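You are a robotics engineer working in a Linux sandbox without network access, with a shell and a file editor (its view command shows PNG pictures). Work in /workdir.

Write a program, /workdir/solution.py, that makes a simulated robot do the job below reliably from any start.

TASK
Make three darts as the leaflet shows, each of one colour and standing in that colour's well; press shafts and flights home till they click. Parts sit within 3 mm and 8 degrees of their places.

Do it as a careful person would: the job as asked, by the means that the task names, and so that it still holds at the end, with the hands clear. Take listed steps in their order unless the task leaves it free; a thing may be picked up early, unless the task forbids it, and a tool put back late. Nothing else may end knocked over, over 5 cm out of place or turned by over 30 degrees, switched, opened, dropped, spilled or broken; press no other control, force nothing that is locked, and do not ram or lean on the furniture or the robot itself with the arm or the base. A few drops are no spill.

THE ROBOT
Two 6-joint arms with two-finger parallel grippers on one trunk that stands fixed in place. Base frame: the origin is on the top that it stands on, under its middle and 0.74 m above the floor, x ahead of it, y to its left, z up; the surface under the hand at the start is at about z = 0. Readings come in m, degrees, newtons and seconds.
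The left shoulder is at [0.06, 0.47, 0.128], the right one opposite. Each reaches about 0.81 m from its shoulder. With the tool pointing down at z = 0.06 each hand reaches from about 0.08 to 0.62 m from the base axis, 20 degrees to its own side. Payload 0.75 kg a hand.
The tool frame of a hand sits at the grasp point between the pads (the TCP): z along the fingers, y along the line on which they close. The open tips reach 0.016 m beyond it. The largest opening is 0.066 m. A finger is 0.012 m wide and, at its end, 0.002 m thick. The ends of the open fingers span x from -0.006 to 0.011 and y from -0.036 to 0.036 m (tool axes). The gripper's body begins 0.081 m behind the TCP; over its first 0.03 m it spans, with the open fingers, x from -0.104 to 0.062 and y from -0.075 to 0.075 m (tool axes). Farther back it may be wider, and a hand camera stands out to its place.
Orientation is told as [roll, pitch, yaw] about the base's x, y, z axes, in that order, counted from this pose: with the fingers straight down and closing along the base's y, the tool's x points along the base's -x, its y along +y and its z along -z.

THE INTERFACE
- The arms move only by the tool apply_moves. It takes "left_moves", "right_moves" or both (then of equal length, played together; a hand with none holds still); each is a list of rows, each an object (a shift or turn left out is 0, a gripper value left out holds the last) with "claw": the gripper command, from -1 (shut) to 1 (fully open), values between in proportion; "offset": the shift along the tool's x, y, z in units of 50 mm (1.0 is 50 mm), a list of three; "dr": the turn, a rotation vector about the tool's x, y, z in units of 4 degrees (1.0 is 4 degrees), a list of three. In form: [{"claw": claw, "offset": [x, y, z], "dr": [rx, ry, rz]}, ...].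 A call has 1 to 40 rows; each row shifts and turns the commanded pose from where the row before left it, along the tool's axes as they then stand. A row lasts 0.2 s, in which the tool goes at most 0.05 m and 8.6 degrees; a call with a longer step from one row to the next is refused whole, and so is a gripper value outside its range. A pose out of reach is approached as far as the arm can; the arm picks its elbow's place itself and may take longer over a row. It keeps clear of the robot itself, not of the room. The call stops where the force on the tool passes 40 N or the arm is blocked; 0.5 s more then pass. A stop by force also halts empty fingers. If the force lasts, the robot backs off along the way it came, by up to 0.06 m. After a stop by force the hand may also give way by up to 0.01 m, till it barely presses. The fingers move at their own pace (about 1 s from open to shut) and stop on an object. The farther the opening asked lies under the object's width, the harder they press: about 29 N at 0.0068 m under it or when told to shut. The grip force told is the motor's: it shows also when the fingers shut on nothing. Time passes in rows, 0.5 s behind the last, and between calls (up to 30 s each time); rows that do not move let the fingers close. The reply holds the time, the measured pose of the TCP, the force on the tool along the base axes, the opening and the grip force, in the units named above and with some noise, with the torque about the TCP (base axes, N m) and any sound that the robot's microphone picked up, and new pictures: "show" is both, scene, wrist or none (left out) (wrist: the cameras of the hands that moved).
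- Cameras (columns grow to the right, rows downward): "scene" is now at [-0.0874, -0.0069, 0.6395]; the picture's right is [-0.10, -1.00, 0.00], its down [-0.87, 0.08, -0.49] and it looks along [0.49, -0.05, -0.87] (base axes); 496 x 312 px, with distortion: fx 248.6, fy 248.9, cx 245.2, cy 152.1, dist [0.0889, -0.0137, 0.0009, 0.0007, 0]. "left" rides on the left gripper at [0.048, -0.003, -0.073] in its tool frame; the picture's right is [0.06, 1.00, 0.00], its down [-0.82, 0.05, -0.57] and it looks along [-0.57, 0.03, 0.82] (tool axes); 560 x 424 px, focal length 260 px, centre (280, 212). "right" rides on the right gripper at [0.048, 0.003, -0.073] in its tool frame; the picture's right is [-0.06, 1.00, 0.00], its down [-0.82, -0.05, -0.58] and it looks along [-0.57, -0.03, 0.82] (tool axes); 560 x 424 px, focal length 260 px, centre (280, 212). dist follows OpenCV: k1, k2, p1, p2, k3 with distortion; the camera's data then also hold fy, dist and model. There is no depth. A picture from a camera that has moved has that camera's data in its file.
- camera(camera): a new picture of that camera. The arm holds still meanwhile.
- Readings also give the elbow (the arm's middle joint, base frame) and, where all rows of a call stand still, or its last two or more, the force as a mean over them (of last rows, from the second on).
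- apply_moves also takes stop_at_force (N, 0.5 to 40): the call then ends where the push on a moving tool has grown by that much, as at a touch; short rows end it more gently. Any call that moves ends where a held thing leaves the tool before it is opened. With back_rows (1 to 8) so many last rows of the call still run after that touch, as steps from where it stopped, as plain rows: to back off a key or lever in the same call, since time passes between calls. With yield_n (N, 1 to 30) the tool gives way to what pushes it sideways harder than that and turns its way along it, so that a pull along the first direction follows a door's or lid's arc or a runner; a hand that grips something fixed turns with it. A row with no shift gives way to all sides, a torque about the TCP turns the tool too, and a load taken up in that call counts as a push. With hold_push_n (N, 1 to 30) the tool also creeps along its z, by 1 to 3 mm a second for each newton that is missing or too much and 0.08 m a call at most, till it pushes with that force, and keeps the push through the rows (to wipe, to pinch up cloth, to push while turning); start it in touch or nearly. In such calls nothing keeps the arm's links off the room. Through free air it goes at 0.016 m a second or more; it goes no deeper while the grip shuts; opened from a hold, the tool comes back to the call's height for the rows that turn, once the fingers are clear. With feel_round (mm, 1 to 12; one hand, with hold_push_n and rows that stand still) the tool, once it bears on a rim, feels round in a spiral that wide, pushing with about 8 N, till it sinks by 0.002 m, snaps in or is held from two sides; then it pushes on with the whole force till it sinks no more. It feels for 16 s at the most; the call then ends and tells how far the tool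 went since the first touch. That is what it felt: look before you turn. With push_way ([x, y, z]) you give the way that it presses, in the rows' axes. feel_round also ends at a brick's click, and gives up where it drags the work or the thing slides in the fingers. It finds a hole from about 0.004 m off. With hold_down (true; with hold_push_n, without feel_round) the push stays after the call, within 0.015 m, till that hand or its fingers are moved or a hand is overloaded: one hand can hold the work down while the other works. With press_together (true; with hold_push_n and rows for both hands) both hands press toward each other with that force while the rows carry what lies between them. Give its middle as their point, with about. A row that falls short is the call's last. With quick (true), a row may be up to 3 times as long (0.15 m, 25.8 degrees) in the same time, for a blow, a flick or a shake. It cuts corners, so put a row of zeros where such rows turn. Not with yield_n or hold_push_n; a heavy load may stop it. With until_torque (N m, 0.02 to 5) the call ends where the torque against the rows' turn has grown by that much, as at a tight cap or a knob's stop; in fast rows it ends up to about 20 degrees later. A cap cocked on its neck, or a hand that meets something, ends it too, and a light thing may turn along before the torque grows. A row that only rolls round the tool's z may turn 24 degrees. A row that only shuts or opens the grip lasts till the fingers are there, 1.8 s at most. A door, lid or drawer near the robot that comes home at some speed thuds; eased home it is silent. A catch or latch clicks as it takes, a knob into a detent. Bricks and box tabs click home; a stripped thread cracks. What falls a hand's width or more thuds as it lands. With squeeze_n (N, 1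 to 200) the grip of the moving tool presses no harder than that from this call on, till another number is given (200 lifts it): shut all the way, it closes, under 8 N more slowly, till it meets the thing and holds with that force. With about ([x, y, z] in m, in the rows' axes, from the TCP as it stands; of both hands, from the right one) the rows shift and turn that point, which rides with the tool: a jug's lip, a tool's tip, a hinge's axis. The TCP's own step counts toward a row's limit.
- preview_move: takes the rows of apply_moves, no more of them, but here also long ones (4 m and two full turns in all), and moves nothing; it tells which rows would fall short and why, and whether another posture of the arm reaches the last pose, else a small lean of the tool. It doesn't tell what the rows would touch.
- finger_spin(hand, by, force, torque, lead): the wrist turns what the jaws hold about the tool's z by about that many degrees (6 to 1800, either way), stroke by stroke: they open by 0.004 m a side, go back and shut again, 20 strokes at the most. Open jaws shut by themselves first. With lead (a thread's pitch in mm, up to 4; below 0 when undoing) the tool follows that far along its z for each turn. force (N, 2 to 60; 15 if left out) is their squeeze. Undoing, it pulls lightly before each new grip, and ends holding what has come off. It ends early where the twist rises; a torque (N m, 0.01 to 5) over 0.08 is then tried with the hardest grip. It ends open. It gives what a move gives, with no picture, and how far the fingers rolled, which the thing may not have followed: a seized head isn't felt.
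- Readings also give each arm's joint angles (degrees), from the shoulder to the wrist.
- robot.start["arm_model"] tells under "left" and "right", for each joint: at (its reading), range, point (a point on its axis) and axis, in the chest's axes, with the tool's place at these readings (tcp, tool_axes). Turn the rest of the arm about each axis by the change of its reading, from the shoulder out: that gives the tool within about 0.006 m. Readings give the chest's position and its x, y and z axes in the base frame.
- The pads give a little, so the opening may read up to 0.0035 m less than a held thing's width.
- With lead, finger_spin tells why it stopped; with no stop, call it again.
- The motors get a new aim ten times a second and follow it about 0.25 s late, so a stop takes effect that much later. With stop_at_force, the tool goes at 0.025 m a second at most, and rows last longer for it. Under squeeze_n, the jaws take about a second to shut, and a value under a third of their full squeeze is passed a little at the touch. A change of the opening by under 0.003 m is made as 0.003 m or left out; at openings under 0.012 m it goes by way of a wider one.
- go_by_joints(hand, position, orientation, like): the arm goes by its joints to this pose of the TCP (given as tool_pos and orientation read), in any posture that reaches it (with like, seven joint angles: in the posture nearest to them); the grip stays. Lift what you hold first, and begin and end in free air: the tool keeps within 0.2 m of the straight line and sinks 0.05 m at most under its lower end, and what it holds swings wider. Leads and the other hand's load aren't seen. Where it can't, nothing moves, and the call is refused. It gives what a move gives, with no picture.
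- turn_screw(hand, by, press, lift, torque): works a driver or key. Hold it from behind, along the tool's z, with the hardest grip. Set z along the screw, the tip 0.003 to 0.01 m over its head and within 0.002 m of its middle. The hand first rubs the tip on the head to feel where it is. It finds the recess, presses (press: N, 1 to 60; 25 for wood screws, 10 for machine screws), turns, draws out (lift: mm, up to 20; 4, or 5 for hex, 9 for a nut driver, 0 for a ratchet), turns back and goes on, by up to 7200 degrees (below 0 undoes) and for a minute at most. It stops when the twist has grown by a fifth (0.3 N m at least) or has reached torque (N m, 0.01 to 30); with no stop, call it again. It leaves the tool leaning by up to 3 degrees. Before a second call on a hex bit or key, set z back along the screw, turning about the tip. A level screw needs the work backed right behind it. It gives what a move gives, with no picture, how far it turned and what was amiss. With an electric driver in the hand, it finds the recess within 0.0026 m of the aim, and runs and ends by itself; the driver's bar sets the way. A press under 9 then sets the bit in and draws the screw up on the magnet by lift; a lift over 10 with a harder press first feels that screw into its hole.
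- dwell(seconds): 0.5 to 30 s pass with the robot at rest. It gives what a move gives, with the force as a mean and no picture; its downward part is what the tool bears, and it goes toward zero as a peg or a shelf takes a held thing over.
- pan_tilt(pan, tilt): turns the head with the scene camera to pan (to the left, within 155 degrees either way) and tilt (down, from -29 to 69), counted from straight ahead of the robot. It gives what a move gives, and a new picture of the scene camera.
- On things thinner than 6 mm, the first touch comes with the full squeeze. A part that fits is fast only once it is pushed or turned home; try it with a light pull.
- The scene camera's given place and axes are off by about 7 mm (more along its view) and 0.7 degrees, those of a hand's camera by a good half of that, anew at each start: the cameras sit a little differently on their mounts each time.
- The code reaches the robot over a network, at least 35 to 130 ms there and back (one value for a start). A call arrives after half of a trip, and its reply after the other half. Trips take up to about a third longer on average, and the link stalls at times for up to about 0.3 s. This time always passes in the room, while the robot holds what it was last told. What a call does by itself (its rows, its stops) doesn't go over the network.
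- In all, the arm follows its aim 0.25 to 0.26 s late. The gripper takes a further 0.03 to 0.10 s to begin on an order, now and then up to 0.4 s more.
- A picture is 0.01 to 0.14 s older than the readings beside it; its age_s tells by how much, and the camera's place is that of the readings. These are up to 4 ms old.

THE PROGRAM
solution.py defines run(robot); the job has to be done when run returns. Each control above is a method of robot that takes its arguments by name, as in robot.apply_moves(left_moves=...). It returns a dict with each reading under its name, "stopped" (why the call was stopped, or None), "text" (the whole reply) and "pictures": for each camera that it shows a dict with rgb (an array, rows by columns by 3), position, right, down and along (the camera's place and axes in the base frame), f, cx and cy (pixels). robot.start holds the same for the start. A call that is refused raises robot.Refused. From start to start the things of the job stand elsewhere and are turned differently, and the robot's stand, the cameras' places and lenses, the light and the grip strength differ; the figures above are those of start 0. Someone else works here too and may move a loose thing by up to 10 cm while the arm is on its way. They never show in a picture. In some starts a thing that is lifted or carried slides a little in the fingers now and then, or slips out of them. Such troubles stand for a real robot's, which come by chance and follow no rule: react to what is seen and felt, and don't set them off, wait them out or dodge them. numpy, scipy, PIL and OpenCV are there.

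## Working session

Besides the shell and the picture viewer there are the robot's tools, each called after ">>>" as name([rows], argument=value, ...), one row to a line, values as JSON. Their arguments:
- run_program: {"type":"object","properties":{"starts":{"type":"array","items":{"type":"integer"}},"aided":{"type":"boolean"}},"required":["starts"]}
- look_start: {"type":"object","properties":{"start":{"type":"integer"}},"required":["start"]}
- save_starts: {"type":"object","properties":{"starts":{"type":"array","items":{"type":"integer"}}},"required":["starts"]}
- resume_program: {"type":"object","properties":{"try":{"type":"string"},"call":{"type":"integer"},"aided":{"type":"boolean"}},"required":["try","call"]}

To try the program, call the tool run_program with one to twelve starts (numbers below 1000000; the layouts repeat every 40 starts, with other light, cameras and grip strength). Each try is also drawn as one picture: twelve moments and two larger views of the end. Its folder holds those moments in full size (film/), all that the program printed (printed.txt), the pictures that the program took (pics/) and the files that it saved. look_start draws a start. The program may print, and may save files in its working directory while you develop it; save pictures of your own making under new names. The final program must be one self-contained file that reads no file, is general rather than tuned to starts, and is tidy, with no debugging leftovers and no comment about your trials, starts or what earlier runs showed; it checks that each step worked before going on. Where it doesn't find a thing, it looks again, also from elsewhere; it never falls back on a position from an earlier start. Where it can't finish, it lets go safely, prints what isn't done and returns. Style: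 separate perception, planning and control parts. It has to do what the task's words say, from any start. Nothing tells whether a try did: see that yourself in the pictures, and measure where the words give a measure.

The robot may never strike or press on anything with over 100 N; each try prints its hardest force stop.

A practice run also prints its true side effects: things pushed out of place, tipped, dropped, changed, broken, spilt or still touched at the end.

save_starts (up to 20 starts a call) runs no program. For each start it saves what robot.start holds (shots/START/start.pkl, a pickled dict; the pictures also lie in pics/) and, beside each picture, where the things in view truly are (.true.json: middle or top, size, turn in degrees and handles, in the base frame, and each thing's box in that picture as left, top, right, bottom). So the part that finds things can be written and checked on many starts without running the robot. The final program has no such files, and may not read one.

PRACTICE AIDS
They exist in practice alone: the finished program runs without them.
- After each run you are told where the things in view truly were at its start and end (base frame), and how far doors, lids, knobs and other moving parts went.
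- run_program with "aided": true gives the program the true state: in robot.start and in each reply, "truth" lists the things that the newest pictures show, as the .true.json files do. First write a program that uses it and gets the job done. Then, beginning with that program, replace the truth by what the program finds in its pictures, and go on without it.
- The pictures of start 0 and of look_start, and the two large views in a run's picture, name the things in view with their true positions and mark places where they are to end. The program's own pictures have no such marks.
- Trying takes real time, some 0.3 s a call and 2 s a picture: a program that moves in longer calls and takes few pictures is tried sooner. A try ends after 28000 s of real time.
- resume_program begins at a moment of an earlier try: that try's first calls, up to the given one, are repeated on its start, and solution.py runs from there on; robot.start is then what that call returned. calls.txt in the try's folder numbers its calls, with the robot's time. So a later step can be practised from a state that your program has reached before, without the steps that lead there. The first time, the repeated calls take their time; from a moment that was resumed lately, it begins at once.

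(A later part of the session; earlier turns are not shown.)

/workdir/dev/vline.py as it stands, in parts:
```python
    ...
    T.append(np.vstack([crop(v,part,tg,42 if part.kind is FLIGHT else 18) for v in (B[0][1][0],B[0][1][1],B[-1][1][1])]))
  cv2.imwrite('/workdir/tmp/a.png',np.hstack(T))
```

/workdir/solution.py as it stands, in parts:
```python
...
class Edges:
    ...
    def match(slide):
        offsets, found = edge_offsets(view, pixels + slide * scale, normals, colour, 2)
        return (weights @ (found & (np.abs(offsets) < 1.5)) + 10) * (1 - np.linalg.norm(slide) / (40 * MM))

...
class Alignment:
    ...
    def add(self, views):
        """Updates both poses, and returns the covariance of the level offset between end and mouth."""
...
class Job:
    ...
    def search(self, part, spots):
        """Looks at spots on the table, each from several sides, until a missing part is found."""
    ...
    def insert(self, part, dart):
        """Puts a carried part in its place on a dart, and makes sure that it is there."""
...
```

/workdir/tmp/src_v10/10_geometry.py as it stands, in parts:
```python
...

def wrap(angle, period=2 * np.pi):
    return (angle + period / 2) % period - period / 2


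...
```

```bash
cd /workdir; cat > dev/final.py <<'E'
# builds the final solution.py (or another path) from the sources, without the debugging lines, and lints it
import ast,glob,re,sys,builtins
text='\n\n\n'.join(open(f).read().strip('\n') for f in sorted(glob.glob('/workdir/src/*.py')))+'\n'
text=''.join(l for l in text.splitlines(True) if not re.match(r'\s*(dbg|_save)\(',l))
tree=ast.parse(text); lines=text.split('\n')
for i,l in enumerate(lines,1):
    if len(l)>120 or l!=l.rstrip() or re.search(r'dbg|_save|traceback',l): print('line',i,len(l),l[:80])
if '\n\n\n\n' in text: print('too many blank lines')
loads={n.id for n in ast.walk(tree) if isinstance(n,ast.Name) and isinstance(n.ctx,ast.Load)}
attrs={n.attr for n in ast.walk(tree) if isinstance(n,ast.Attribute) and isinstance(n.ctx,ast.Load)}
defined=set(dir(builtins))
for n in ast.walk(tree):
    if isinstance(n,(ast.FunctionDef,ast.ClassDef)):
        defined.add(n.name)
        if n.name not in loads|attrs|{'run'} and not n.name.startswith('__'): print('unused',n.name)
    elif isinstance(n,ast.Name) and isinstance(n.ctx,ast.Store): defined.add(n.id)
    elif isinstance(n,ast.arg): defined.add(n.arg)
    elif isinstance(n,ast.alias):
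        defined.add(n.asname or n.name)
        if (n.asname or n.name) not in loads: print('unused import',n.name)
    elif isinstance(n,ast.ExceptHandler) and n.name: defined.add(n.name)
    elif isinstance(n,ast.Attribute) and isinstance(n.ctx,ast.Store) and n.attr not in attrs: print('unused attribute',n.attr)
print('undefined',loads-defined)
for n in tree.body:
    if isinstance(n,ast.Assign):
        for m in ast.walk(n):
            if isinstance(m,ast.Name) and isinstance(m.ctx,ast.Store) and m.id not in loads: print('unused',m.id)
for f in ast.walk(tree):
    if isinstance(f,ast.FunctionDef):
        used={n.id for n in ast.walk(f) if isinstance(n,ast.Name) and isinstance(n.ctx,ast.Load)}
        made={n.id for n in ast.walk(f) if isinstance(n,ast.Name) and isinstance(n.ctx,ast.Store)}|{a.arg for a in f.args.args}
        if made-used-{'_','self'}: print('unused in',f.name,made-used-{'_','self'})
open(sys.argv[1] if len(sys.argv)>1 else '/workdir/solution.py','w').write(text); print(len(lines),'lines')
E
dev/py dev/final.py; cd dev; ./py -c "
import sys,time; sys.path.insert(0,'/workdir'); t=time.time(); import solution; print('%.1f'%(time.time()-t))"; grep -n "#" ../solution.py | grep -v "# ====" | cut -c1-150 | head -90
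```

```text
unused wrap
undefined set()
2778 lines
1.0
43:# Geometry
200:# The robot's arms
205:# Usable joint ranges; the waist counts towards the robot's middle.
208:JOINT_SLACK = np.array([1, 4, 8, 15, 6, 7]) * DEG       # what a correction may use beyond them
209:STIFFNESS = np.array([41, 265, 227, 11, 37, 10.0])      # N m per radian
211:TIP = 16.3 * MM                     # how far the fingertips reach beyond the TCP
214:# How far an arm may be from its readings: six joint zeros, the place of its
215:# foot, and the shift and turn of its camera on the mount.
241:# The outline of a fingertip as the hand's camera sees it.
243:GRIPPER_BODY = Solid(box((-30, 20), (-75, 75), (-97, -70)),        # rail
244:                     box((-42, 25), (-37, 37), (-225, -97)),       # motor and wrist
245:                     box((-125, -42), (-25, 25), (-137, -92)),     # bracket
273:        self.mount = None       # the camera's nominal pose in the tool's frame
274:        self.barred = []        # postures to which it found no way
358:# The things of the job
376:# The leaflet and the room's corner, seen from midway between the two boards.
381:# The head's mast and the feet of the arms, with the room that the robot keeps from them.
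401:        self.spins = np.arange(0, 120 if fins else 1, 30) * DEG       # turns about its axis that look different
411:PLUG = 12 * MM      # the dark lower end of a shaft
412:WELL = Kind('well', RING_RADIUS, 0.05 * MM)     # seen by its painted ring
420:DART = Solid(cylinder(3 * MM, 0, 0.16), cylinder(19 * MM, 0.11, 0.143))     # a whole one, from its well's mouth
422:# The leaflet's order. Each kind goes into or over another, and this far past its top.
435:    pose: np.ndarray = None     # None while it is carried or missing
436:    last: np.ndarray = None     # the point where a missing part was last
437:    dart: str = None            # the dart it has become part of
438:    views: list = field(default_factory=list)       # the best pictures of it as it is now
439:    inspected: bool = False     # whether it has had a close look as it is now
440:    unclicked: bool = False     # whether it is in its socket but was not heard to click
441:    hand: str = None            # the hand that carries it
442:    held: np.ndarray = None     # its pose in that hand's tool frame
467:        self.boards = boards        # poses of the shafts' board and the flights' board
532:# Perception: pictures and edges
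535:BETWEEN_ARMS = 1.5 * MM     # how far the two calibrated arms may disagree
567:    return above(-green, -np.log(95), 0.4)      # dark
581:        self.wobble = 0.45 * MM     # how far what it shows may be shifted
595:        # What it may see of the robot: its own two fingers, the other two, and the rest of the other arm.
644:    normals: np.ndarray         # in the picture, away from the coloured side
645:    rows: np.ndarray            # see View.motion_rows
647:    offsets: np.ndarray         # pixels from the outline to the edge
649:    swelling: np.ndarray = 0.0  # pixels that the outline moves for each metre that the model is thicker
650:    hollow: bool = False        # whether it is the edge of a hole
677:    if str(colour) == 'brass':      # glare makes it as pale as wood
755:# Perception: the furniture, and the arms' calibration by it
981:# Perception: the parts
984:FAVOUR = 1.2        # another pose has to explain the pictures this much better than the expected one
985:PLAIN_EVIDENCE = 0.5        # of which end is which: what one good near view gives at least
1001:    outline: Counter = field(default_factory=Counter)       # per view: how much of it should show
1002:    matched: Counter = field(default_factory=Counter)       # per view: how much of it does show
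1434:# Planning: ways through free space
1437:ROUTE_MARGINS = (22 * MM, 11 * MM)      # the room to keep if possible, and at least
1546:# Planning: grips, places and viewpoints
1549:STAND_OFF = 45 * MM         # open fingers come and go by this much along their length
1551:HOVER = 27 * MM             # a part first stops this far above the mouth that it is to enter
1552:FINGER_ROOM = 7 * MM        # between each open finger and the part
1554:FIRM_PURCHASE = 5 * MM      # the least length of a part between the pads that will do for pressing it home
1556:FAIR_COST, WORST_COST = 6.5, 30.0       # of a transfer: beyond these it is avoided, and not made at all
1563:    poses: list             # any of these will do
1564:    depth: float = 0.0      # how far it goes down from the mouth
1565:    target: Part = None     # what it goes into or over
1567:    slides: tuple = (0.0,)  # how far it may be left to slide by itself
1575:    held: np.ndarray        # the part's pose in the tool's frame
1576:    flipped: bool           # whether the part is taken by its lower end
1994:# Control: moving soft joints accurately
1997:PLAY = np.array([0.05, 0.5, 0.35, 0.18, 0.2, 0.16]) * DEG      # friction lag of a moving joint
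1999:FULL_SQUEEZE, FIN_SQUEEZE = 200, 8      # newtons
2117:            self.command[hand] = self.command[hand] - (lag - sag)       # the rest was never carried out
2188:# The job
2191:ATTEMPTS = 12           # at each step of each dart
2192:REPLANS = 4             # how many plans that find no way count as one attempt
2193:ENTERED = 3.5 * MM      # a part that is this far past a mouth is in it
2194:SINKING_DRIFT = 0.3 * MM        # how far a hand strays from its shoulder as it starts to go down
2202:        self.spoilt = set()     # darts that have left their wells
2203:        self.clearings_left = 4     # how many more times a part may be moved just to make room round the stand
2205:    # ---- getting about ----
2262:    # ---- looking ----
2366:    # ---- taking and leaving ----
2469:    # ---- fitting ----
2635:    # ---- the steps ----
```

```bash
cd /workdir; grep -n "wrap" src/*.py dev/tail.py; sed -n '/^def wrap/,/^def /p' src/10_geometry.py; cat > tmp/e.py <<'E'
import re
f='/workdir/src/10_geometry.py'; s=open(f).read(); i=s.index('def wrap'); j=s.index('def ',i+4); open(f,'w').write(s[:i]+s[j:])
E
dev/py tmp/e.py; dev/build.sh; dev/py dev/final.py; cp solution.py tmp/final_v10.py
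```

```text
src/10_geometry.py:36:def wrap(angle, period=2 * np.pi):
def wrap(angle, period=2 * np.pi):
    return (angle + period / 2) % period - period / 2


def nudge(twist):
undefined set()
2774 lines
```

>>> run_program(starts=[1008,1009,1010,1011,1012,1013,1014,1015,1016,1017,1018,1019])

```text
start 1008: the program ran to its end; ended at 888 s after 598 calls; force stops 0; side effects: none; picture: runs/043_start1008/film.png
truly, at the start (base frame, m): dart stand middle [0.27, -0.028, 0.016], turned -90.0 degrees; red dart nose middle [0.181, -0.011, 0.014], turned -103.0 degrees; brass collar middle [0.344, -0.122, 0.006], turned 119.0 degrees; blue dart nose middle [0.219, 0.335, 0.023], turned 32.0 degrees; brass collar middle [0.439, -0.093, 0.006], turned 166.0 degrees; green dart nose middle [0.426, 0.205, 0.023], turned -1.0 degrees; brass collar middle [0.294, -0.486, 0.006], turned -96.0 degrees; red dart shaft middle [0.38, 0.173, 0.071], turned -90.0 degrees; red dart flight middle [0.156, -0.219, 0.014], turned 50.0 degrees; blue dart shaft middle [0.38, 0.303, 0.071], turned -90.0 degrees; blue dart flight middle [0.358, -0.053, 0.014], turned 88.0 degrees; green dart shaft middle [0.38, 0.238, 0.071], turned -90.0 degrees; green dart flight middle [0.345, -0.195, 0.023], turned 139.0 degrees; shaft board middle [0.32, 0.238, 0.017], turned -90.0 degrees; flight board middle [0.32, -0.293, 0.011], turned -90.0 degrees; dart leaflet middle [0.566, -0.028, 0.133], turned -90.0 degrees
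truly, at the end (base frame, m): dart stand middle [0.27, -0.028, 0.016], turned -90.0 degrees; red dart nose middle [0.27, 0.048, 0.036], turned -40.0 degrees; brass collar middle [0.269, -0.103, 0.056], turned 122.0 degrees; blue dart nose middle [0.27, -0.028, 0.036], turned 33.0 degrees; brass collar middle [0.27, 0.048, 0.056], turned -161.0 degrees; green dart nose middle [0.27, -0.103, 0.036], turned 73.0 degrees; brass collar middle [0.27, -0.028, 0.056], turned -49.0 degrees; red dart shaft middle [0.27, 0.048, 0.096], turned 136.0 degrees; red dart flight middle [0.271, 0.052, 0.166], turned 159.0 degrees; blue dart shaft middle [0.27, -0.028, 0.096], turned 180.0 degrees; blue dart flight middle [0.266, -0.026, 0.166], turned -121.0 degrees; green dart shaft middle [0.27, -0.103, 0.096], turned 135.0 degrees; green dart flight middle [0.269, -0.098, 0.166], turned -178.0 degrees; flight board middle [0.32, -0.293, 0.011], turned -90.0 degrees; shaft board middle [0.319, 0.239, 0.017], turned -90.0 degrees; dart leaflet middle [0.566, -0.028, 0.133], turned -90.0 degrees
All three darts are made.

start 1009: the program ran to its end; ended at 785 s after 548 calls; force stops 0; side effects: none; picture: runs/043_start1009/film.png
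truly, at the start (base frame, m): dart stand middle [0.275, -0.041, 0.016], turned -89.0 degrees; red dart nose middle [0.386, -0.016, 0.014], turned -137.0 degrees; brass collar middle [0.347, -0.482, 0.006], turned 123.0 degrees; blue dart nose middle [0.256, 0.382, 0.014], turned 119.0 degrees; brass collar middle [0.487, -0.271, 0.007], turned 100.0 degrees; green dart nose middle [0.164, -0.025, 0.014], turned 80.0 degrees; brass collar middle [0.341, -0.217, 0.015], turned 101.0 degrees; red dart shaft middle [0.38, 0.173, 0.071], turned -90.0 degrees; red dart flight middle [0.312, -0.26, 0.023], turned -104.0 degrees; blue dart shaft middle [0.38, 0.303, 0.071], turned -90.0 degrees; blue dart flight middle [0.395, -0.076, 0.014], turned 119.0 degrees; green dart shaft middle [0.38, 0.238, 0.071], turned -90.0 degrees; green dart flight middle [0.284, -0.425, 0.007], turned -56.0 degrees; shaft board middle [0.32, 0.238, 0.017], turned -90.0 degrees; flight board middle [0.32, -0.293, 0.011], turned -90.0 degrees; dart leaflet middle [0.566, -0.028, 0.133], turned -90.0 degrees
truly, at the end (base frame, m): dart stand middle [0.275, -0.041, 0.016], turned -89.0 degrees; red dart nose middle [0.274, 0.034, 0.036], turned -92.0 degrees; brass collar middle [0.275, -0.041, 0.056], turned 139.0 degrees; blue dart nose middle [0.275, -0.041, 0.036], turned 119.0 degrees; green dart nose middle [0.276, -0.116, 0.036], turned 79.0 degrees; brass collar middle [0.277, -0.116, 0.056], turned 116.0 degrees; red dart shaft middle [0.274, 0.034, 0.096], turned -150.0 degrees; red dart flight middle [0.276, 0.038, 0.166], turned 146.0 degrees; blue dart shaft middle [0.275, -0.041, 0.096], turned 180.0 degrees; blue dart flight middle [0.278, -0.038, 0.166], turned 136.0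 degrees; green dart shaft middle [0.276, -0.116, 0.096], turned -151.0 degrees; green dart flight middle [0.28, -0.114, 0.166], turned 120.0 degrees; flight board middle [0.32, -0.293, 0.011], turned -90.0 degrees; shaft board middle [0.319, 0.239, 0.017], turned -90.0 degrees; dart leaflet middle [0.566, -0.028, 0.133], turned -90.0 degrees
All three darts are made.

start 1010: the program ran to its end; ended at 857 s after 553 calls; force stops 0; side effects: none; picture: runs/043_start1010/film.png
truly, at the start (base frame, m): dart stand middle [0.28, -0.041, 0.016], turned -88.0 degrees; red dart nose middle [0.448, 0.319, 0.023], turned 153.0 degrees; brass collar middle [0.419, -0.494, 0.006], turned -126.0 degrees; blue dart nose middle [0.201, -0.063, 0.014], turned 55.0 degrees; brass collar middle [0.459, -0.431, 0.006], turned -69.0 degrees; green dart nose middle [0.335, 0.376, 0.014], turned 179.0 degrees; brass collar middle [0.388, -0.449, 0.006], turned 163.0 degrees; red dart shaft middle [0.38, 0.173, 0.071], turned -90.0 degrees; red dart flight middle [0.372, -0.14, 0.014], turned 147.0 degrees; blue dart shaft middle [0.38, 0.303, 0.071], turned -90.0 degrees; blue dart flight middle [0.194, -0.295, 0.023], turned -29.0 degrees; green dart shaft middle [0.38, 0.238, 0.071], turned -90.0 degrees; green dart flight middle [0.211, -0.386, 0.023], turned -149.0 degrees; flight board middle [0.32, -0.293, 0.011], turned -90.0 degrees; shaft board middle [0.32, 0.238, 0.017], turned -90.0 degrees; dart leaflet middle [0.566, -0.028, 0.133], turned -90.0 degrees
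truly, at the end (base frame, m): dart stand middle [0.28, -0.041, 0.016], turned -88.0 degrees; red dart nose middle [0.278, 0.034, 0.036], turned 168.0 degrees; brass collar middle [0.28, -0.041, 0.056], turned 10.0 degrees; blue dart nose middle [0.28, -0.041, 0.036], turned 171.0 degrees; brass collar middle [0.282, -0.116, 0.056], turned -9.0 degrees; green dart nose middle [0.282, -0.116, 0.036], turned -122.0 degrees; brass collar middle [0.278, 0.034, 0.056], turned -164.0 degrees; red dart shaft middle [0.278, 0.034, 0.096], turned 150.0 degrees; red dart flight middle [0.281, 0.03, 0.166], turned 37.0 degrees; blue dart shaft middle [0.28, -0.041, 0.096], turned -46.0 degrees; blue dart flight middle [0.285, -0.041, 0.166], turned 92.0 degrees; green dart shaft middle [0.282, -0.116, 0.096], turned -15.0 degrees; green dart flight middle [0.286, -0.114, 0.166], turned 122.0 degrees; flight board middle [0.32, -0.293, 0.011], turned -90.0 degrees; shaft board middle [0.319, 0.238, 0.017], turned -90.0 degrees; dart leaflet middle [0.566, -0.028, 0.133], turned -90.0 degrees
All three darts are made.

start 1011: the program ran to its end; ended at 767 s after 500 calls; force stops 0; side effects: none; picture: runs/043_start1011/film.png
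truly, at the start (base frame, m): dart stand middle [0.253, -0.026, 0.016], turned -95.0 degrees; red dart nose middle [0.398, 0.051, 0.014], turned 85.0 degrees; brass collar middle [0.187, -0.194, 0.015], turned 132.0 degrees; blue dart nose middle [0.296, 0.113, 0.009], turned -178.0 degrees; brass collar middle [0.437, -0.359, 0.015], turned 103.0 degrees; green dart nose middle [0.194, 0.214, 0.023], turned 79.0 degrees; brass collar middle [0.297, -0.388, 0.015], turned -129.0 degrees; red dart shaft middle [0.38, 0.182, 0.071], turned -89.0 degrees; red dart flight middle [0.472, -0.313, 0.023], turned -79.0 degrees; blue dart shaft middle [0.377, 0.312, 0.071], turned -89.0 degrees; blue dart flight middle [0.159, -0.115, 0.014], turned 15.0 degrees; green dart shaft middle [0.379, 0.247, 0.071], turned -89.0 degrees; green dart flight middle [0.179, -0.38, 0.011], turned -169.0 degrees; dart leaflet middle [0.571, -0.015, 0.133], turned -89.0 degrees; shaft board middle [0.318, 0.246, 0.017], turned -89.0 degrees; flight board middle [0.331, -0.285, 0.011], turned -89.0 degrees
truly, at the end (base frame, m): dart stand middle [0.253, -0.026, 0.016], turned -95.0 degrees; red dart nose middle [0.26, 0.049, 0.036], turned 87.0 degrees; brass collar middle [0.26, 0.049, 0.056], turned 37.0 degrees; blue dart nose middle [0.253, -0.025, 0.036], turned 28.0 degrees; brass collar middle [0.246, -0.1, 0.056], turned 164.0 degrees; green dart nose middle [0.246, -0.1, 0.036], turned -104.0 degrees; brass collar middle [0.253, -0.025, 0.056], turned 37.0 degrees; red dart shaft middle [0.26, 0.049, 0.096], turned 0.0 degrees; red dart flight middle [0.263, 0.053, 0.166], turned 146.0 degrees; blue dart shaft middle [0.253, -0.025, 0.096], turned -30.0 degrees; blue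 dart flight middle [0.253, -0.021, 0.166], turned -173.0 degrees; green dart shaft middle [0.246, -0.1, 0.096], turned -151.0 degrees; green dart flight middle [0.244, -0.096, 0.166], turned -149.0 degrees; flight board middle [0.331, -0.285, 0.011], turned -89.0 degrees; shaft board middle [0.318, 0.247, 0.017], turned -89.0 degrees; dart leaflet middle [0.571, -0.015, 0.133], turned -89.0 degrees
All three darts are made.

start 1012: the program ran to its end; ended at 752 s after 504 calls; force stops 0; side effects: none; picture: runs/043_start1012/film.png
truly, at the start (base frame, m): dart stand middle [0.265, -0.019, 0.016], turned -91.0 degrees; red dart nose middle [0.329, 0.44, 0.014], turned -145.0 degrees; brass collar middle [0.316, -0.485, 0.006], turned -63.0 degrees; blue dart nose middle [0.489, 0.31, 0.009], turned -76.0 degrees; brass collar middle [0.358, 0.026, 0.006], turned 115.0 degrees; green dart nose middle [0.35, -0.019, 0.014], turned -31.0 degrees; brass collar middle [0.128, -0.269, 0.006], turned 35.0 degrees; red dart shaft middle [0.38, 0.173, 0.071], turned -90.0 degrees; red dart flight middle [0.244, -0.291, 0.023], turned 49.0 degrees; blue dart shaft middle [0.38, 0.303, 0.071], turned -90.0 degrees; blue dart flight middle [0.363, -0.327, 0.023], turned 14.0 degrees; green dart shaft middle [0.38, 0.238, 0.071], turned -90.0 degrees; green dart flight middle [0.196, -0.43, 0.014], turned -96.0 degrees; flight board middle [0.32, -0.293, 0.011], turned -90.0 degrees; shaft board middle [0.32, 0.238, 0.017], turned -90.0 degrees; dart leaflet middle [0.566, -0.028, 0.133], turned -90.0 degrees
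truly, at the end (base frame, m): dart stand middle [0.265, -0.019, 0.016], turned -91.0 degrees; red dart nose middle [0.267, 0.056, 0.036], turned -146.0 degrees; brass collar middle [0.266, -0.019, 0.056], turned 72.0 degrees; blue dart nose middle [0.266, -0.019, 0.036], turned 26.0 degrees; brass collar middle [0.264, -0.094, 0.056], turned 146.0 degrees; green dart nose middle [0.264, -0.094, 0.036], turned -30.0 degrees; brass collar middle [0.267, 0.056, 0.056], turned -84.0 degrees; red dart shaft middle [0.267, 0.056, 0.096], turned -60.0 degrees; red dart flight middle [0.27, 0.06, 0.166], turned 149.0 degrees; blue dart shaft middle [0.266, -0.019, 0.096], turned 179.0 degrees; blue dart flight middle [0.268, -0.015, 0.166], turned 151.0 degrees; green dart shaft middle [0.264, -0.094, 0.096], turned -150.0 degrees; green dart flight middle [0.262, -0.09, 0.166], turned -147.0 degrees; flight board middle [0.32, -0.293, 0.011], turned -90.0 degrees; shaft board middle [0.319, 0.238, 0.017], turned -90.0 degrees; dart leaflet middle [0.566, -0.028, 0.133], turned -90.0 degrees
All three darts are made.

start 1013: the program ran to its end; ended at 869 s after 574 calls; force stops 0; side effects: none; picture: runs/043_start1013/film.png
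truly, at the start (base frame, m): dart stand middle [0.273, -0.019, 0.016], turned -88.0 degrees; red dart nose middle [0.4, 0.134, 0.023], turned 15.0 degrees; brass collar middle [0.365, -0.507, 0.006], turned -14.0 degrees; blue dart nose middle [0.366, 0.338, 0.023], turned -161.0 degrees; brass collar middle [0.201, -0.251, 0.015], turned -142.0 degrees; green dart nose middle [0.384, 0.017, 0.014], turned 139.0 degrees; brass collar middle [0.193, -0.308, 0.015], turned -152.0 degrees; red dart shaft middle [0.392, 0.169, 0.071], turned -91.0 degrees; red dart flight middle [0.413, -0.118, 0.014], turned 35.0 degrees; blue dart shaft middle [0.394, 0.299, 0.071], turned -91.0 degrees; blue dart flight middle [0.421, -0.197, 0.023], turned 65.0 degrees; green dart shaft middle [0.393, 0.234, 0.071], turned -91.0 degrees; green dart flight middle [0.383, -0.4, 0.023], turned 133.0 degrees; shaft board middle [0.333, 0.235, 0.017], turned -91.0 degrees; flight board middle [0.325, -0.296, 0.011], turned -91.0 degrees; dart leaflet middle [0.575, -0.035, 0.133], turned -91.0 degrees
truly, at the end (base frame, m): dart stand middle [0.273, -0.019, 0.016], turned -88.0 degrees; red dart nose middle [0.271, 0.057, 0.036], turned 91.0 degrees; brass collar middle [0.276, -0.093, 0.056], turned 77.0 degrees; blue dart nose middle [0.274, -0.019, 0.036], turned -160.0 degrees; brass collar middle [0.273, -0.019, 0.056], turned 37.0 degrees; green dart nose middle [0.276, -0.094, 0.036], turned 139.0 degrees; brass collar middle [0.27, 0.056, 0.056], turned 31.0 degrees; red dart shaft middle [0.271, 0.057, 0.096], turned -29.0 degrees; red dart flight middle [0.273, 0.06, 0.166], turned 148.0 degrees; blue dart shaft middle [0.274, -0.019, 0.096], turned 165.0 degrees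; blue dart flight middle [0.277, -0.016, 0.166], turned 122.0 degrees; green dart shaft middle [0.276, -0.094, 0.096], turned -15.0 degrees; green dart flight middle [0.279, -0.09, 0.166], turned 147.0 degrees; flight board middle [0.325, -0.297, 0.011], turned -91.0 degrees; shaft board middle [0.331, 0.237, 0.017], turned -91.0 degrees; dart leaflet middle [0.575, -0.035, 0.133], turned -91.0 degrees
Setback with the red dart: the red flight is not where it was.
All three darts are made.

start 1014: the program ran to its end; ended at 697 s after 482 calls; force stops 0; side effects: none; picture: runs/043_start1014/film.png
truly, at the start (base frame, m): dart stand middle [0.295, -0.028, 0.016], turned -109.0 degrees; red dart nose middle [0.17, -0.055, 0.014], turned 52.0 degrees; blue dart nose middle [0.367, 0.263, 0.023], turned 104.0 degrees; green dart nose middle [0.212, 0.226, 0.023], turned -120.0 degrees; red dart shaft middle [0.395, 0.17, 0.071], turned -89.0 degrees; red dart flight middle [0.329, -0.336, 0.023], turned 119.0 degrees; blue dart shaft middle [0.394, 0.3, 0.071], turned -89.0 degrees; blue dart flight middle [0.246, -0.426, 0.014], turned 143.0 degrees; green dart shaft middle [0.395, 0.235, 0.071], turned -89.0 degrees; green dart flight middle [0.357, -0.202, 0.023], turned 51.0 degrees; shaft board middle [0.335, 0.234, 0.017], turned -90.0 degrees; flight board middle [0.34, -0.297, 0.011], turned -89.0 degrees; dart leaflet middle [0.584, -0.03, 0.133], turned -89.0 degrees
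truly, at the end (base frame, m): dart stand middle [0.295, -0.028, 0.016], turned -109.0 degrees; red dart nose middle [0.319, 0.043, 0.036], turned -22.0 degrees; brass collar middle [0.32, 0.043, 0.056], turned -174.0 degrees; blue dart nose middle [0.295, -0.028, 0.036], turned 15.0 degrees; brass collar middle [0.295, -0.029, 0.056], turned 80.0 degrees; green dart nose middle [0.271, -0.1, 0.036], turned -60.0 degrees; brass collar middle [0.271, -0.1, 0.056], turned -79.0 degrees; red dart shaft middle [0.319, 0.043, 0.096], turned 75.0 degrees; red dart flight middle [0.323, 0.046, 0.166], turned 134.0 degrees; blue dart shaft middle [0.295, -0.028, 0.096], turned -74.0 degrees; blue dart flight middle [0.299, -0.026, 0.166], turned 122.0 degrees; green dart shaft middle [0.271, -0.1, 0.096], turned 121.0 degrees; green dart flight middle [0.272, -0.095, 0.166], turned 165.0 degrees; flight board middle [0.34, -0.297, 0.011], turned -89.0 degrees; shaft board middle [0.334, 0.235, 0.017], turned -89.0 degrees; dart leaflet middle [0.584, -0.03, 0.133], turned -89.0 degrees
All three darts are made.

start 1015: the program ran to its end; ended at 774 s after 500 calls; force stops 0; side effects: none; picture: runs/043_start1015/film.png
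truly, at the start (base frame, m): dart stand middle [0.25, -0.024, 0.016], turned -83.0 degrees; red dart nose middle [0.208, 0.122, 0.023], turned 105.0 degrees; brass collar middle [0.39, -0.138, 0.006], turned -71.0 degrees; blue dart nose middle [0.182, 0.285, 0.023], turned 90.0 degrees; brass collar middle [0.392, -0.328, 0.015], turned 9.0 degrees; green dart nose middle [0.127, 0.047, 0.014], turned 36.0 degrees; brass collar middle [0.131, -0.102, 0.006], turned -51.0 degrees; red dart shaft middle [0.368, 0.161, 0.071], turned -91.0 degrees; red dart flight middle [0.216, -0.427, 0.007], turned 69.0 degrees; blue dart shaft middle [0.37, 0.291, 0.071], turned -91.0 degrees; blue dart flight middle [0.359, -0.071, 0.014], turned -32.0 degrees; green dart shaft middle [0.369, 0.226, 0.071], turned -91.0 degrees; green dart flight middle [0.142, -0.276, 0.014], turned -2.0 degrees; shaft board middle [0.309, 0.227, 0.017], turned -91.0 degrees; dart leaflet middle [0.551, -0.042, 0.133], turned -91.0 degrees; flight board middle [0.301, -0.304, 0.011], turned -91.0 degrees
truly, at the end (base frame, m): dart stand middle [0.25, -0.024, 0.016], turned -83.0 degrees; red dart nose middle [0.242, 0.05, 0.036], turned 107.0 degrees; brass collar middle [0.251, -0.025, 0.056], turned -153.0 degrees; blue dart nose middle [0.251, -0.025, 0.036], turned -139.0 degrees; brass collar middle [0.26, -0.099, 0.056], turned 68.0 degrees; green dart nose middle [0.26, -0.099, 0.036], turned 126.0 degrees; brass collar middle [0.241, 0.05, 0.056], turned 176.0 degrees; red dart shaft middle [0.242, 0.05, 0.096], turned -29.0 degrees; red dart flight middle [0.238, 0.052, 0.166], turned -121.0 degrees; blue dart shaft middle [0.251, -0.025, 0.096], turned -29.0 degrees; blue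 dart flight middle [0.249, -0.02, 0.166], turned -162.0 degrees; green dart shaft middle [0.26, -0.099, 0.096], turned -89.0 degrees; green dart flight middle [0.256, -0.097, 0.166], turned -117.0 degrees; flight board middle [0.302, -0.303, 0.011], turned -91.0 degrees; shaft board middle [0.309, 0.227, 0.017], turned -91.0 degrees; dart leaflet middle [0.552, -0.042, 0.133], turned -91.0 degrees
All three darts are made.

start 1016: the program ran to its end; ended at 773 s after 515 calls; force stops 0; side effects: none; picture: runs/043_start1016/film.png
truly, at the start (base frame, m): dart stand middle [0.27, -0.028, 0.016], turned -90.0 degrees; red dart nose middle [0.324, 0.312, 0.023], turned -130.0 degrees; brass collar middle [0.187, -0.275, 0.015], turned -105.0 degrees; blue dart nose middle [0.338, 0.152, 0.023], turned -170.0 degrees; brass collar middle [0.348, -0.353, 0.015], turned -147.0 degrees; green dart nose middle [0.355, 0.084, 0.014], turned 178.0 degrees; red dart shaft middle [0.366, 0.183, 0.071], turned -92.0 degrees; red dart flight middle [0.399, -0.203, 0.023], turned 121.0 degrees; blue dart shaft middle [0.37, 0.313, 0.071], turned -92.0 degrees; blue dart flight middle [0.363, -0.125, 0.014], turned 180.0 degrees; green dart shaft middle [0.368, 0.248, 0.071], turned -92.0 degrees; green dart flight middle [0.168, 0.018, 0.014], turned 134.0 degrees; flight board middle [0.291, -0.281, 0.011], turned -92.0 degrees; shaft board middle [0.308, 0.25, 0.017], turned -92.0 degrees; dart leaflet middle [0.546, -0.024, 0.133], turned -92.0 degrees
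truly, at the end (base frame, m): dart stand middle [0.27, -0.028, 0.016], turned -90.0 degrees; blue dart nose middle [0.27, -0.028, 0.036], turned 57.0 degrees; brass collar middle [0.271, -0.028, 0.056], turned 57.0 degrees; green dart nose middle [0.27, -0.103, 0.036], turned 11.0 degrees; brass collar middle [0.27, -0.103, 0.056], turned 30.0 degrees; red dart shaft middle [0.27, 0.047, 0.096], turned -45.0 degrees; red dart flight middle [0.27, 0.051, 0.166], turned -179.0 degrees; blue dart shaft middle [0.27, -0.028, 0.096], turned -15.0 degrees; blue dart flight middle [0.271, -0.033, 0.166], turned 7.0 degrees; green dart shaft middle [0.27, -0.103, 0.096], turned -17.0 degrees; green dart flight middle [0.273, -0.106, 0.166], turned 46.0 degrees; flight board middle [0.29, -0.281, 0.011], turned -92.0 degrees; shaft board middle [0.307, 0.25, 0.017], turned -92.0 degrees; dart leaflet middle [0.546, -0.024, 0.133], turned -92.0 degrees
All three darts are made.

start 1017: the program ran to its end; ended at 818 s after 538 calls; force stops 0; side effects: none; picture: runs/043_start1017/film.png
truly, at the start (base frame, m): dart stand middle [0.244, -0.036, 0.016], turned -98.0 degrees; red dart nose middle [0.385, 0.113, 0.023], turned 137.0 degrees; brass collar middle [0.41, -0.293, 0.015], turned -165.0 degrees; blue dart nose middle [0.147, 0.226, 0.009], turned -90.0 degrees; brass collar middle [0.296, -0.211, 0.015], turned 46.0 degrees; green dart nose middle [0.225, 0.299, 0.023], turned -117.0 degrees; brass collar middle [0.235, -0.27, 0.015], turned 26.0 degrees; red dart shaft middle [0.382, 0.15, 0.071], turned -90.0 degrees; red dart flight middle [0.489, -0.387, 0.007], turned 144.0 degrees; blue dart shaft middle [0.383, 0.28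, 0.071], turned -90.0 degrees; blue dart flight middle [0.342, -0.142, 0.014], turned 41.0 degrees; green dart shaft middle [0.383, 0.215, 0.071], turned -90.0 degrees; green dart flight middle [0.271, -0.27, 0.023], turned 94.0 degrees; flight board middle [0.319, -0.316, 0.011], turned -90.0 degrees; shaft board middle [0.322, 0.215, 0.017], turned -90.0 degrees; dart leaflet middle [0.567, -0.052, 0.133], turned -90.0 degrees
truly, at the end (base frame, m): dart stand middle [0.244, -0.036, 0.016], turned -98.0 degrees; brass collar middle [0.233, -0.11, 0.056], turned 76.0 degrees; blue dart nose middle [0.245, -0.036, 0.036], turned 21.0 degrees; brass collar middle [0.245, -0.035, 0.056], turned 31.0 degrees; green dart nose middle [0.233, -0.11, 0.036], turned -87.0 degrees; red dart shaft middle [0.255, 0.038, 0.096], turned -30.0 degrees; red dart flight middle [0.253, 0.042, 0.166], turned -152.0 degrees; blue dart shaft middle [0.245, -0.036, 0.096], turned 166.0 degrees; blue dart flight middle [0.247, -0.032, 0.166], turned 148.0 degrees; green dart shaft middle [0.233, -0.11, 0.096], turned -30.0 degrees; green dart flight middle [0.234, -0.105, 0.166], turned 163.0 degrees; flight board middle [0.318, -0.316, 0.011], turned -90.0 degrees; shaft board middle [0.322, 0.216, 0.017], turned -90.0 degrees; dart leaflet middle [0.567, -0.052, 0.133], turned -90.0 degrees
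All three darts are made.

start 1018: the program ran to its end; ended at 801 s after 522 calls; force stops 0; side effects: none; picture: runs/043_start1018/film.png
truly, at the start (base frame, m): dart stand middle [0.27, -0.028, 0.016], turned -90.0 degrees; red dart nose middle [0.419, 0.123, 0.009], turned -176.0 degrees; brass collar middle [0.378, -0.253, 0.015], turned -103.0 degrees; blue dart nose middle [0.178, 0.004, 0.014], turned -153.0 degrees; brass collar middle [0.133, -0.18, 0.006], turned 25.0 degrees; green dart nose middle [0.352, 0.068, 0.014], turned -23.0 degrees; red dart shaft middle [0.357, 0.189, 0.071], turned -87.0 degrees; red dart flight middle [0.445, -0.34, 0.023], turned -16.0 degrees; blue dart shaft middle [0.349, 0.318, 0.071], turned -87.0 degrees; blue dart flight middle [0.354, -0.11, 0.014], turned 53.0 degrees; green dart shaft middle [0.353, 0.253, 0.071], turned -87.0 degrees; green dart flight middle [0.367, -0.318, 0.023], turned -35.0 degrees; dart leaflet middle [0.554, -0.001, 0.133], turned -87.0 degrees; flight board middle [0.324, -0.28, 0.011], turned -87.0 degrees; shaft board middle [0.293, 0.25, 0.017], turned -87.0 degrees
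truly, at the end (base frame, m): dart stand middle [0.27, -0.028, 0.016], turned -90.0 degrees; blue dart nose middle [0.27, -0.028, 0.036], turned -152.0 degrees; brass collar middle [0.27, -0.028, 0.056], turned -120.0 degrees; green dart nose middle [0.27, -0.103, 0.036], turned 99.0 degrees; brass collar middle [0.27, -0.104, 0.056], turned 111.0 degrees; red dart shaft middle [0.27, 0.047, 0.096], turned 136.0 degrees; red dart flight middle [0.273, 0.051, 0.166], turned 148.0 degrees; blue dart shaft middle [0.27, -0.028, 0.096], turned -15.0 degrees; blue dart flight middle [0.272, -0.024, 0.166], turned 151.0 degrees; green dart shaft middle [0.27, -0.103, 0.096], turned -15.0 degrees; green dart flight middle [0.272, -0.099, 0.166], turned 153.0 degrees; flight board middle [0.324, -0.28, 0.011], turned -87.0 degrees; shaft board middle [0.293, 0.25, 0.017], turned -87.0 degrees; dart leaflet middle [0.554, -0.001, 0.133], turned -87.0 degrees
Setback with the green dart: the green flight is not where it was.
All three darts are made.

start 1019: the program ran to its end; ended at 857 s after 556 calls; force stops 0; side effects: none; picture: runs/043_start1019/film.png
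truly, at the start (base frame, m): dart stand middle [0.261, -0.022, 0.016], turned -95.0 degrees; red dart nose middle [0.304, 0.195, 0.023], turned 178.0 degrees; brass collar middle [0.429, -0.33, 0.015], turned 122.0 degrees; blue dart nose middle [0.162, 0.147, 0.009], turned 86.0 degrees; brass collar middle [0.395, -0.107, 0.006], turned -12.0 degrees; green dart nose middle [0.349, 0.367, 0.014], turned -142.0 degrees; brass collar middle [0.369, -0.054, 0.006], turned -28.0 degrees; red dart shaft middle [0.392, 0.171, 0.071], turned -90.0 degrees; red dart flight middle [0.443, -0.243, 0.023], turned -23.0 degrees; blue dart shaft middle [0.392, 0.301, 0.071], turned -90.0 degrees; blue dart flight middle [0.236, -0.227, 0.023], turned -74.0 degrees; green dart shaft middle [0.392, 0.236, 0.071], turned -90.0 degrees; green dart flight middle [0.165, -0.183, 0.007], turned 149.0 degrees; shaft board middle [0.332, 0.236, 0.017], turned -90.0 degrees; flight board middle [0.331, -0.295, 0.011], turned -90.0 degrees; dart leaflet middle [0.578, -0.031, 0.133], turned -90.0 degrees
truly, at the end (base frame, m): dart stand middle [0.261, -0.022, 0.016], turned -95.0 degrees; brass collar middle [0.254, -0.097, 0.056], turned 166.0 degrees; blue dart nose middle [0.261, -0.022, 0.036], turned 46.0 degrees; brass collar middle [0.268, 0.053, 0.056], turned -75.0 degrees; green dart nose middle [0.255, -0.097, 0.036], turned -128.0 degrees; brass collar middle [0.261, -0.022, 0.056], turned 64.0 degrees; red dart shaft middle [0.267, 0.053, 0.096], turned 179.0 degrees; red dart flight middle [0.27, 0.057, 0.166], turned 151.0 degrees; blue dart shaft middle [0.261, -0.022, 0.096], turned -74.0 degrees; blue dart flight middle [0.263, -0.018, 0.166], turned 159.0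 degrees; green dart shaft middle [0.255, -0.097, 0.096], turned -32.0 degrees; green dart flight middle [0.259, -0.097, 0.166], turned 92.0 degrees; flight board middle [0.331, -0.295, 0.011], turned -90.0 degrees; shaft board middle [0.331, 0.236, 0.017], turned -90.0 degrees; dart leaflet middle [0.578, -0.031, 0.133], turned -90.0 degrees
All three darts are made.
```

```bash
cd /workdir; ls runs/043_start1016/pics | tail -6; cat > dev/last.py <<'E'
# last.py tags : the last two pictures that the program took in each run
import sys,glob,cv2,numpy as np
T=[]
for tag in sys.argv[1:]:
    fs=sorted(glob.glob('/workdir/runs/*%s/pics/*.png'%tag),key=lambda f:int(f.split('/')[-1].split('_')[0]))
    fs=[f for f in fs if 'scene' not in f][-2:]
    for f in fs:
        im=cv2.resize(cv2.imread(f),(448,339),interpolation=cv2.INTER_AREA); cv2.putText(im,tag[-4:],(4,18),0,0.6,(0,255,255),2); T.append(im)
T+=[T[0]*0]*(-len(T)%4)
cv2.imwrite('/workdir/tmp/a.png',np.vstack([np.hstack(T[i:i+4]) for i in range(0,len(T),4)]))
E
dev/py dev/last.py 1009 1016 1017 1018 1019 1013
```

```text
544_right.json
544_right.png
558_left.json
558_left.png
561_right.json
561_right.png
```

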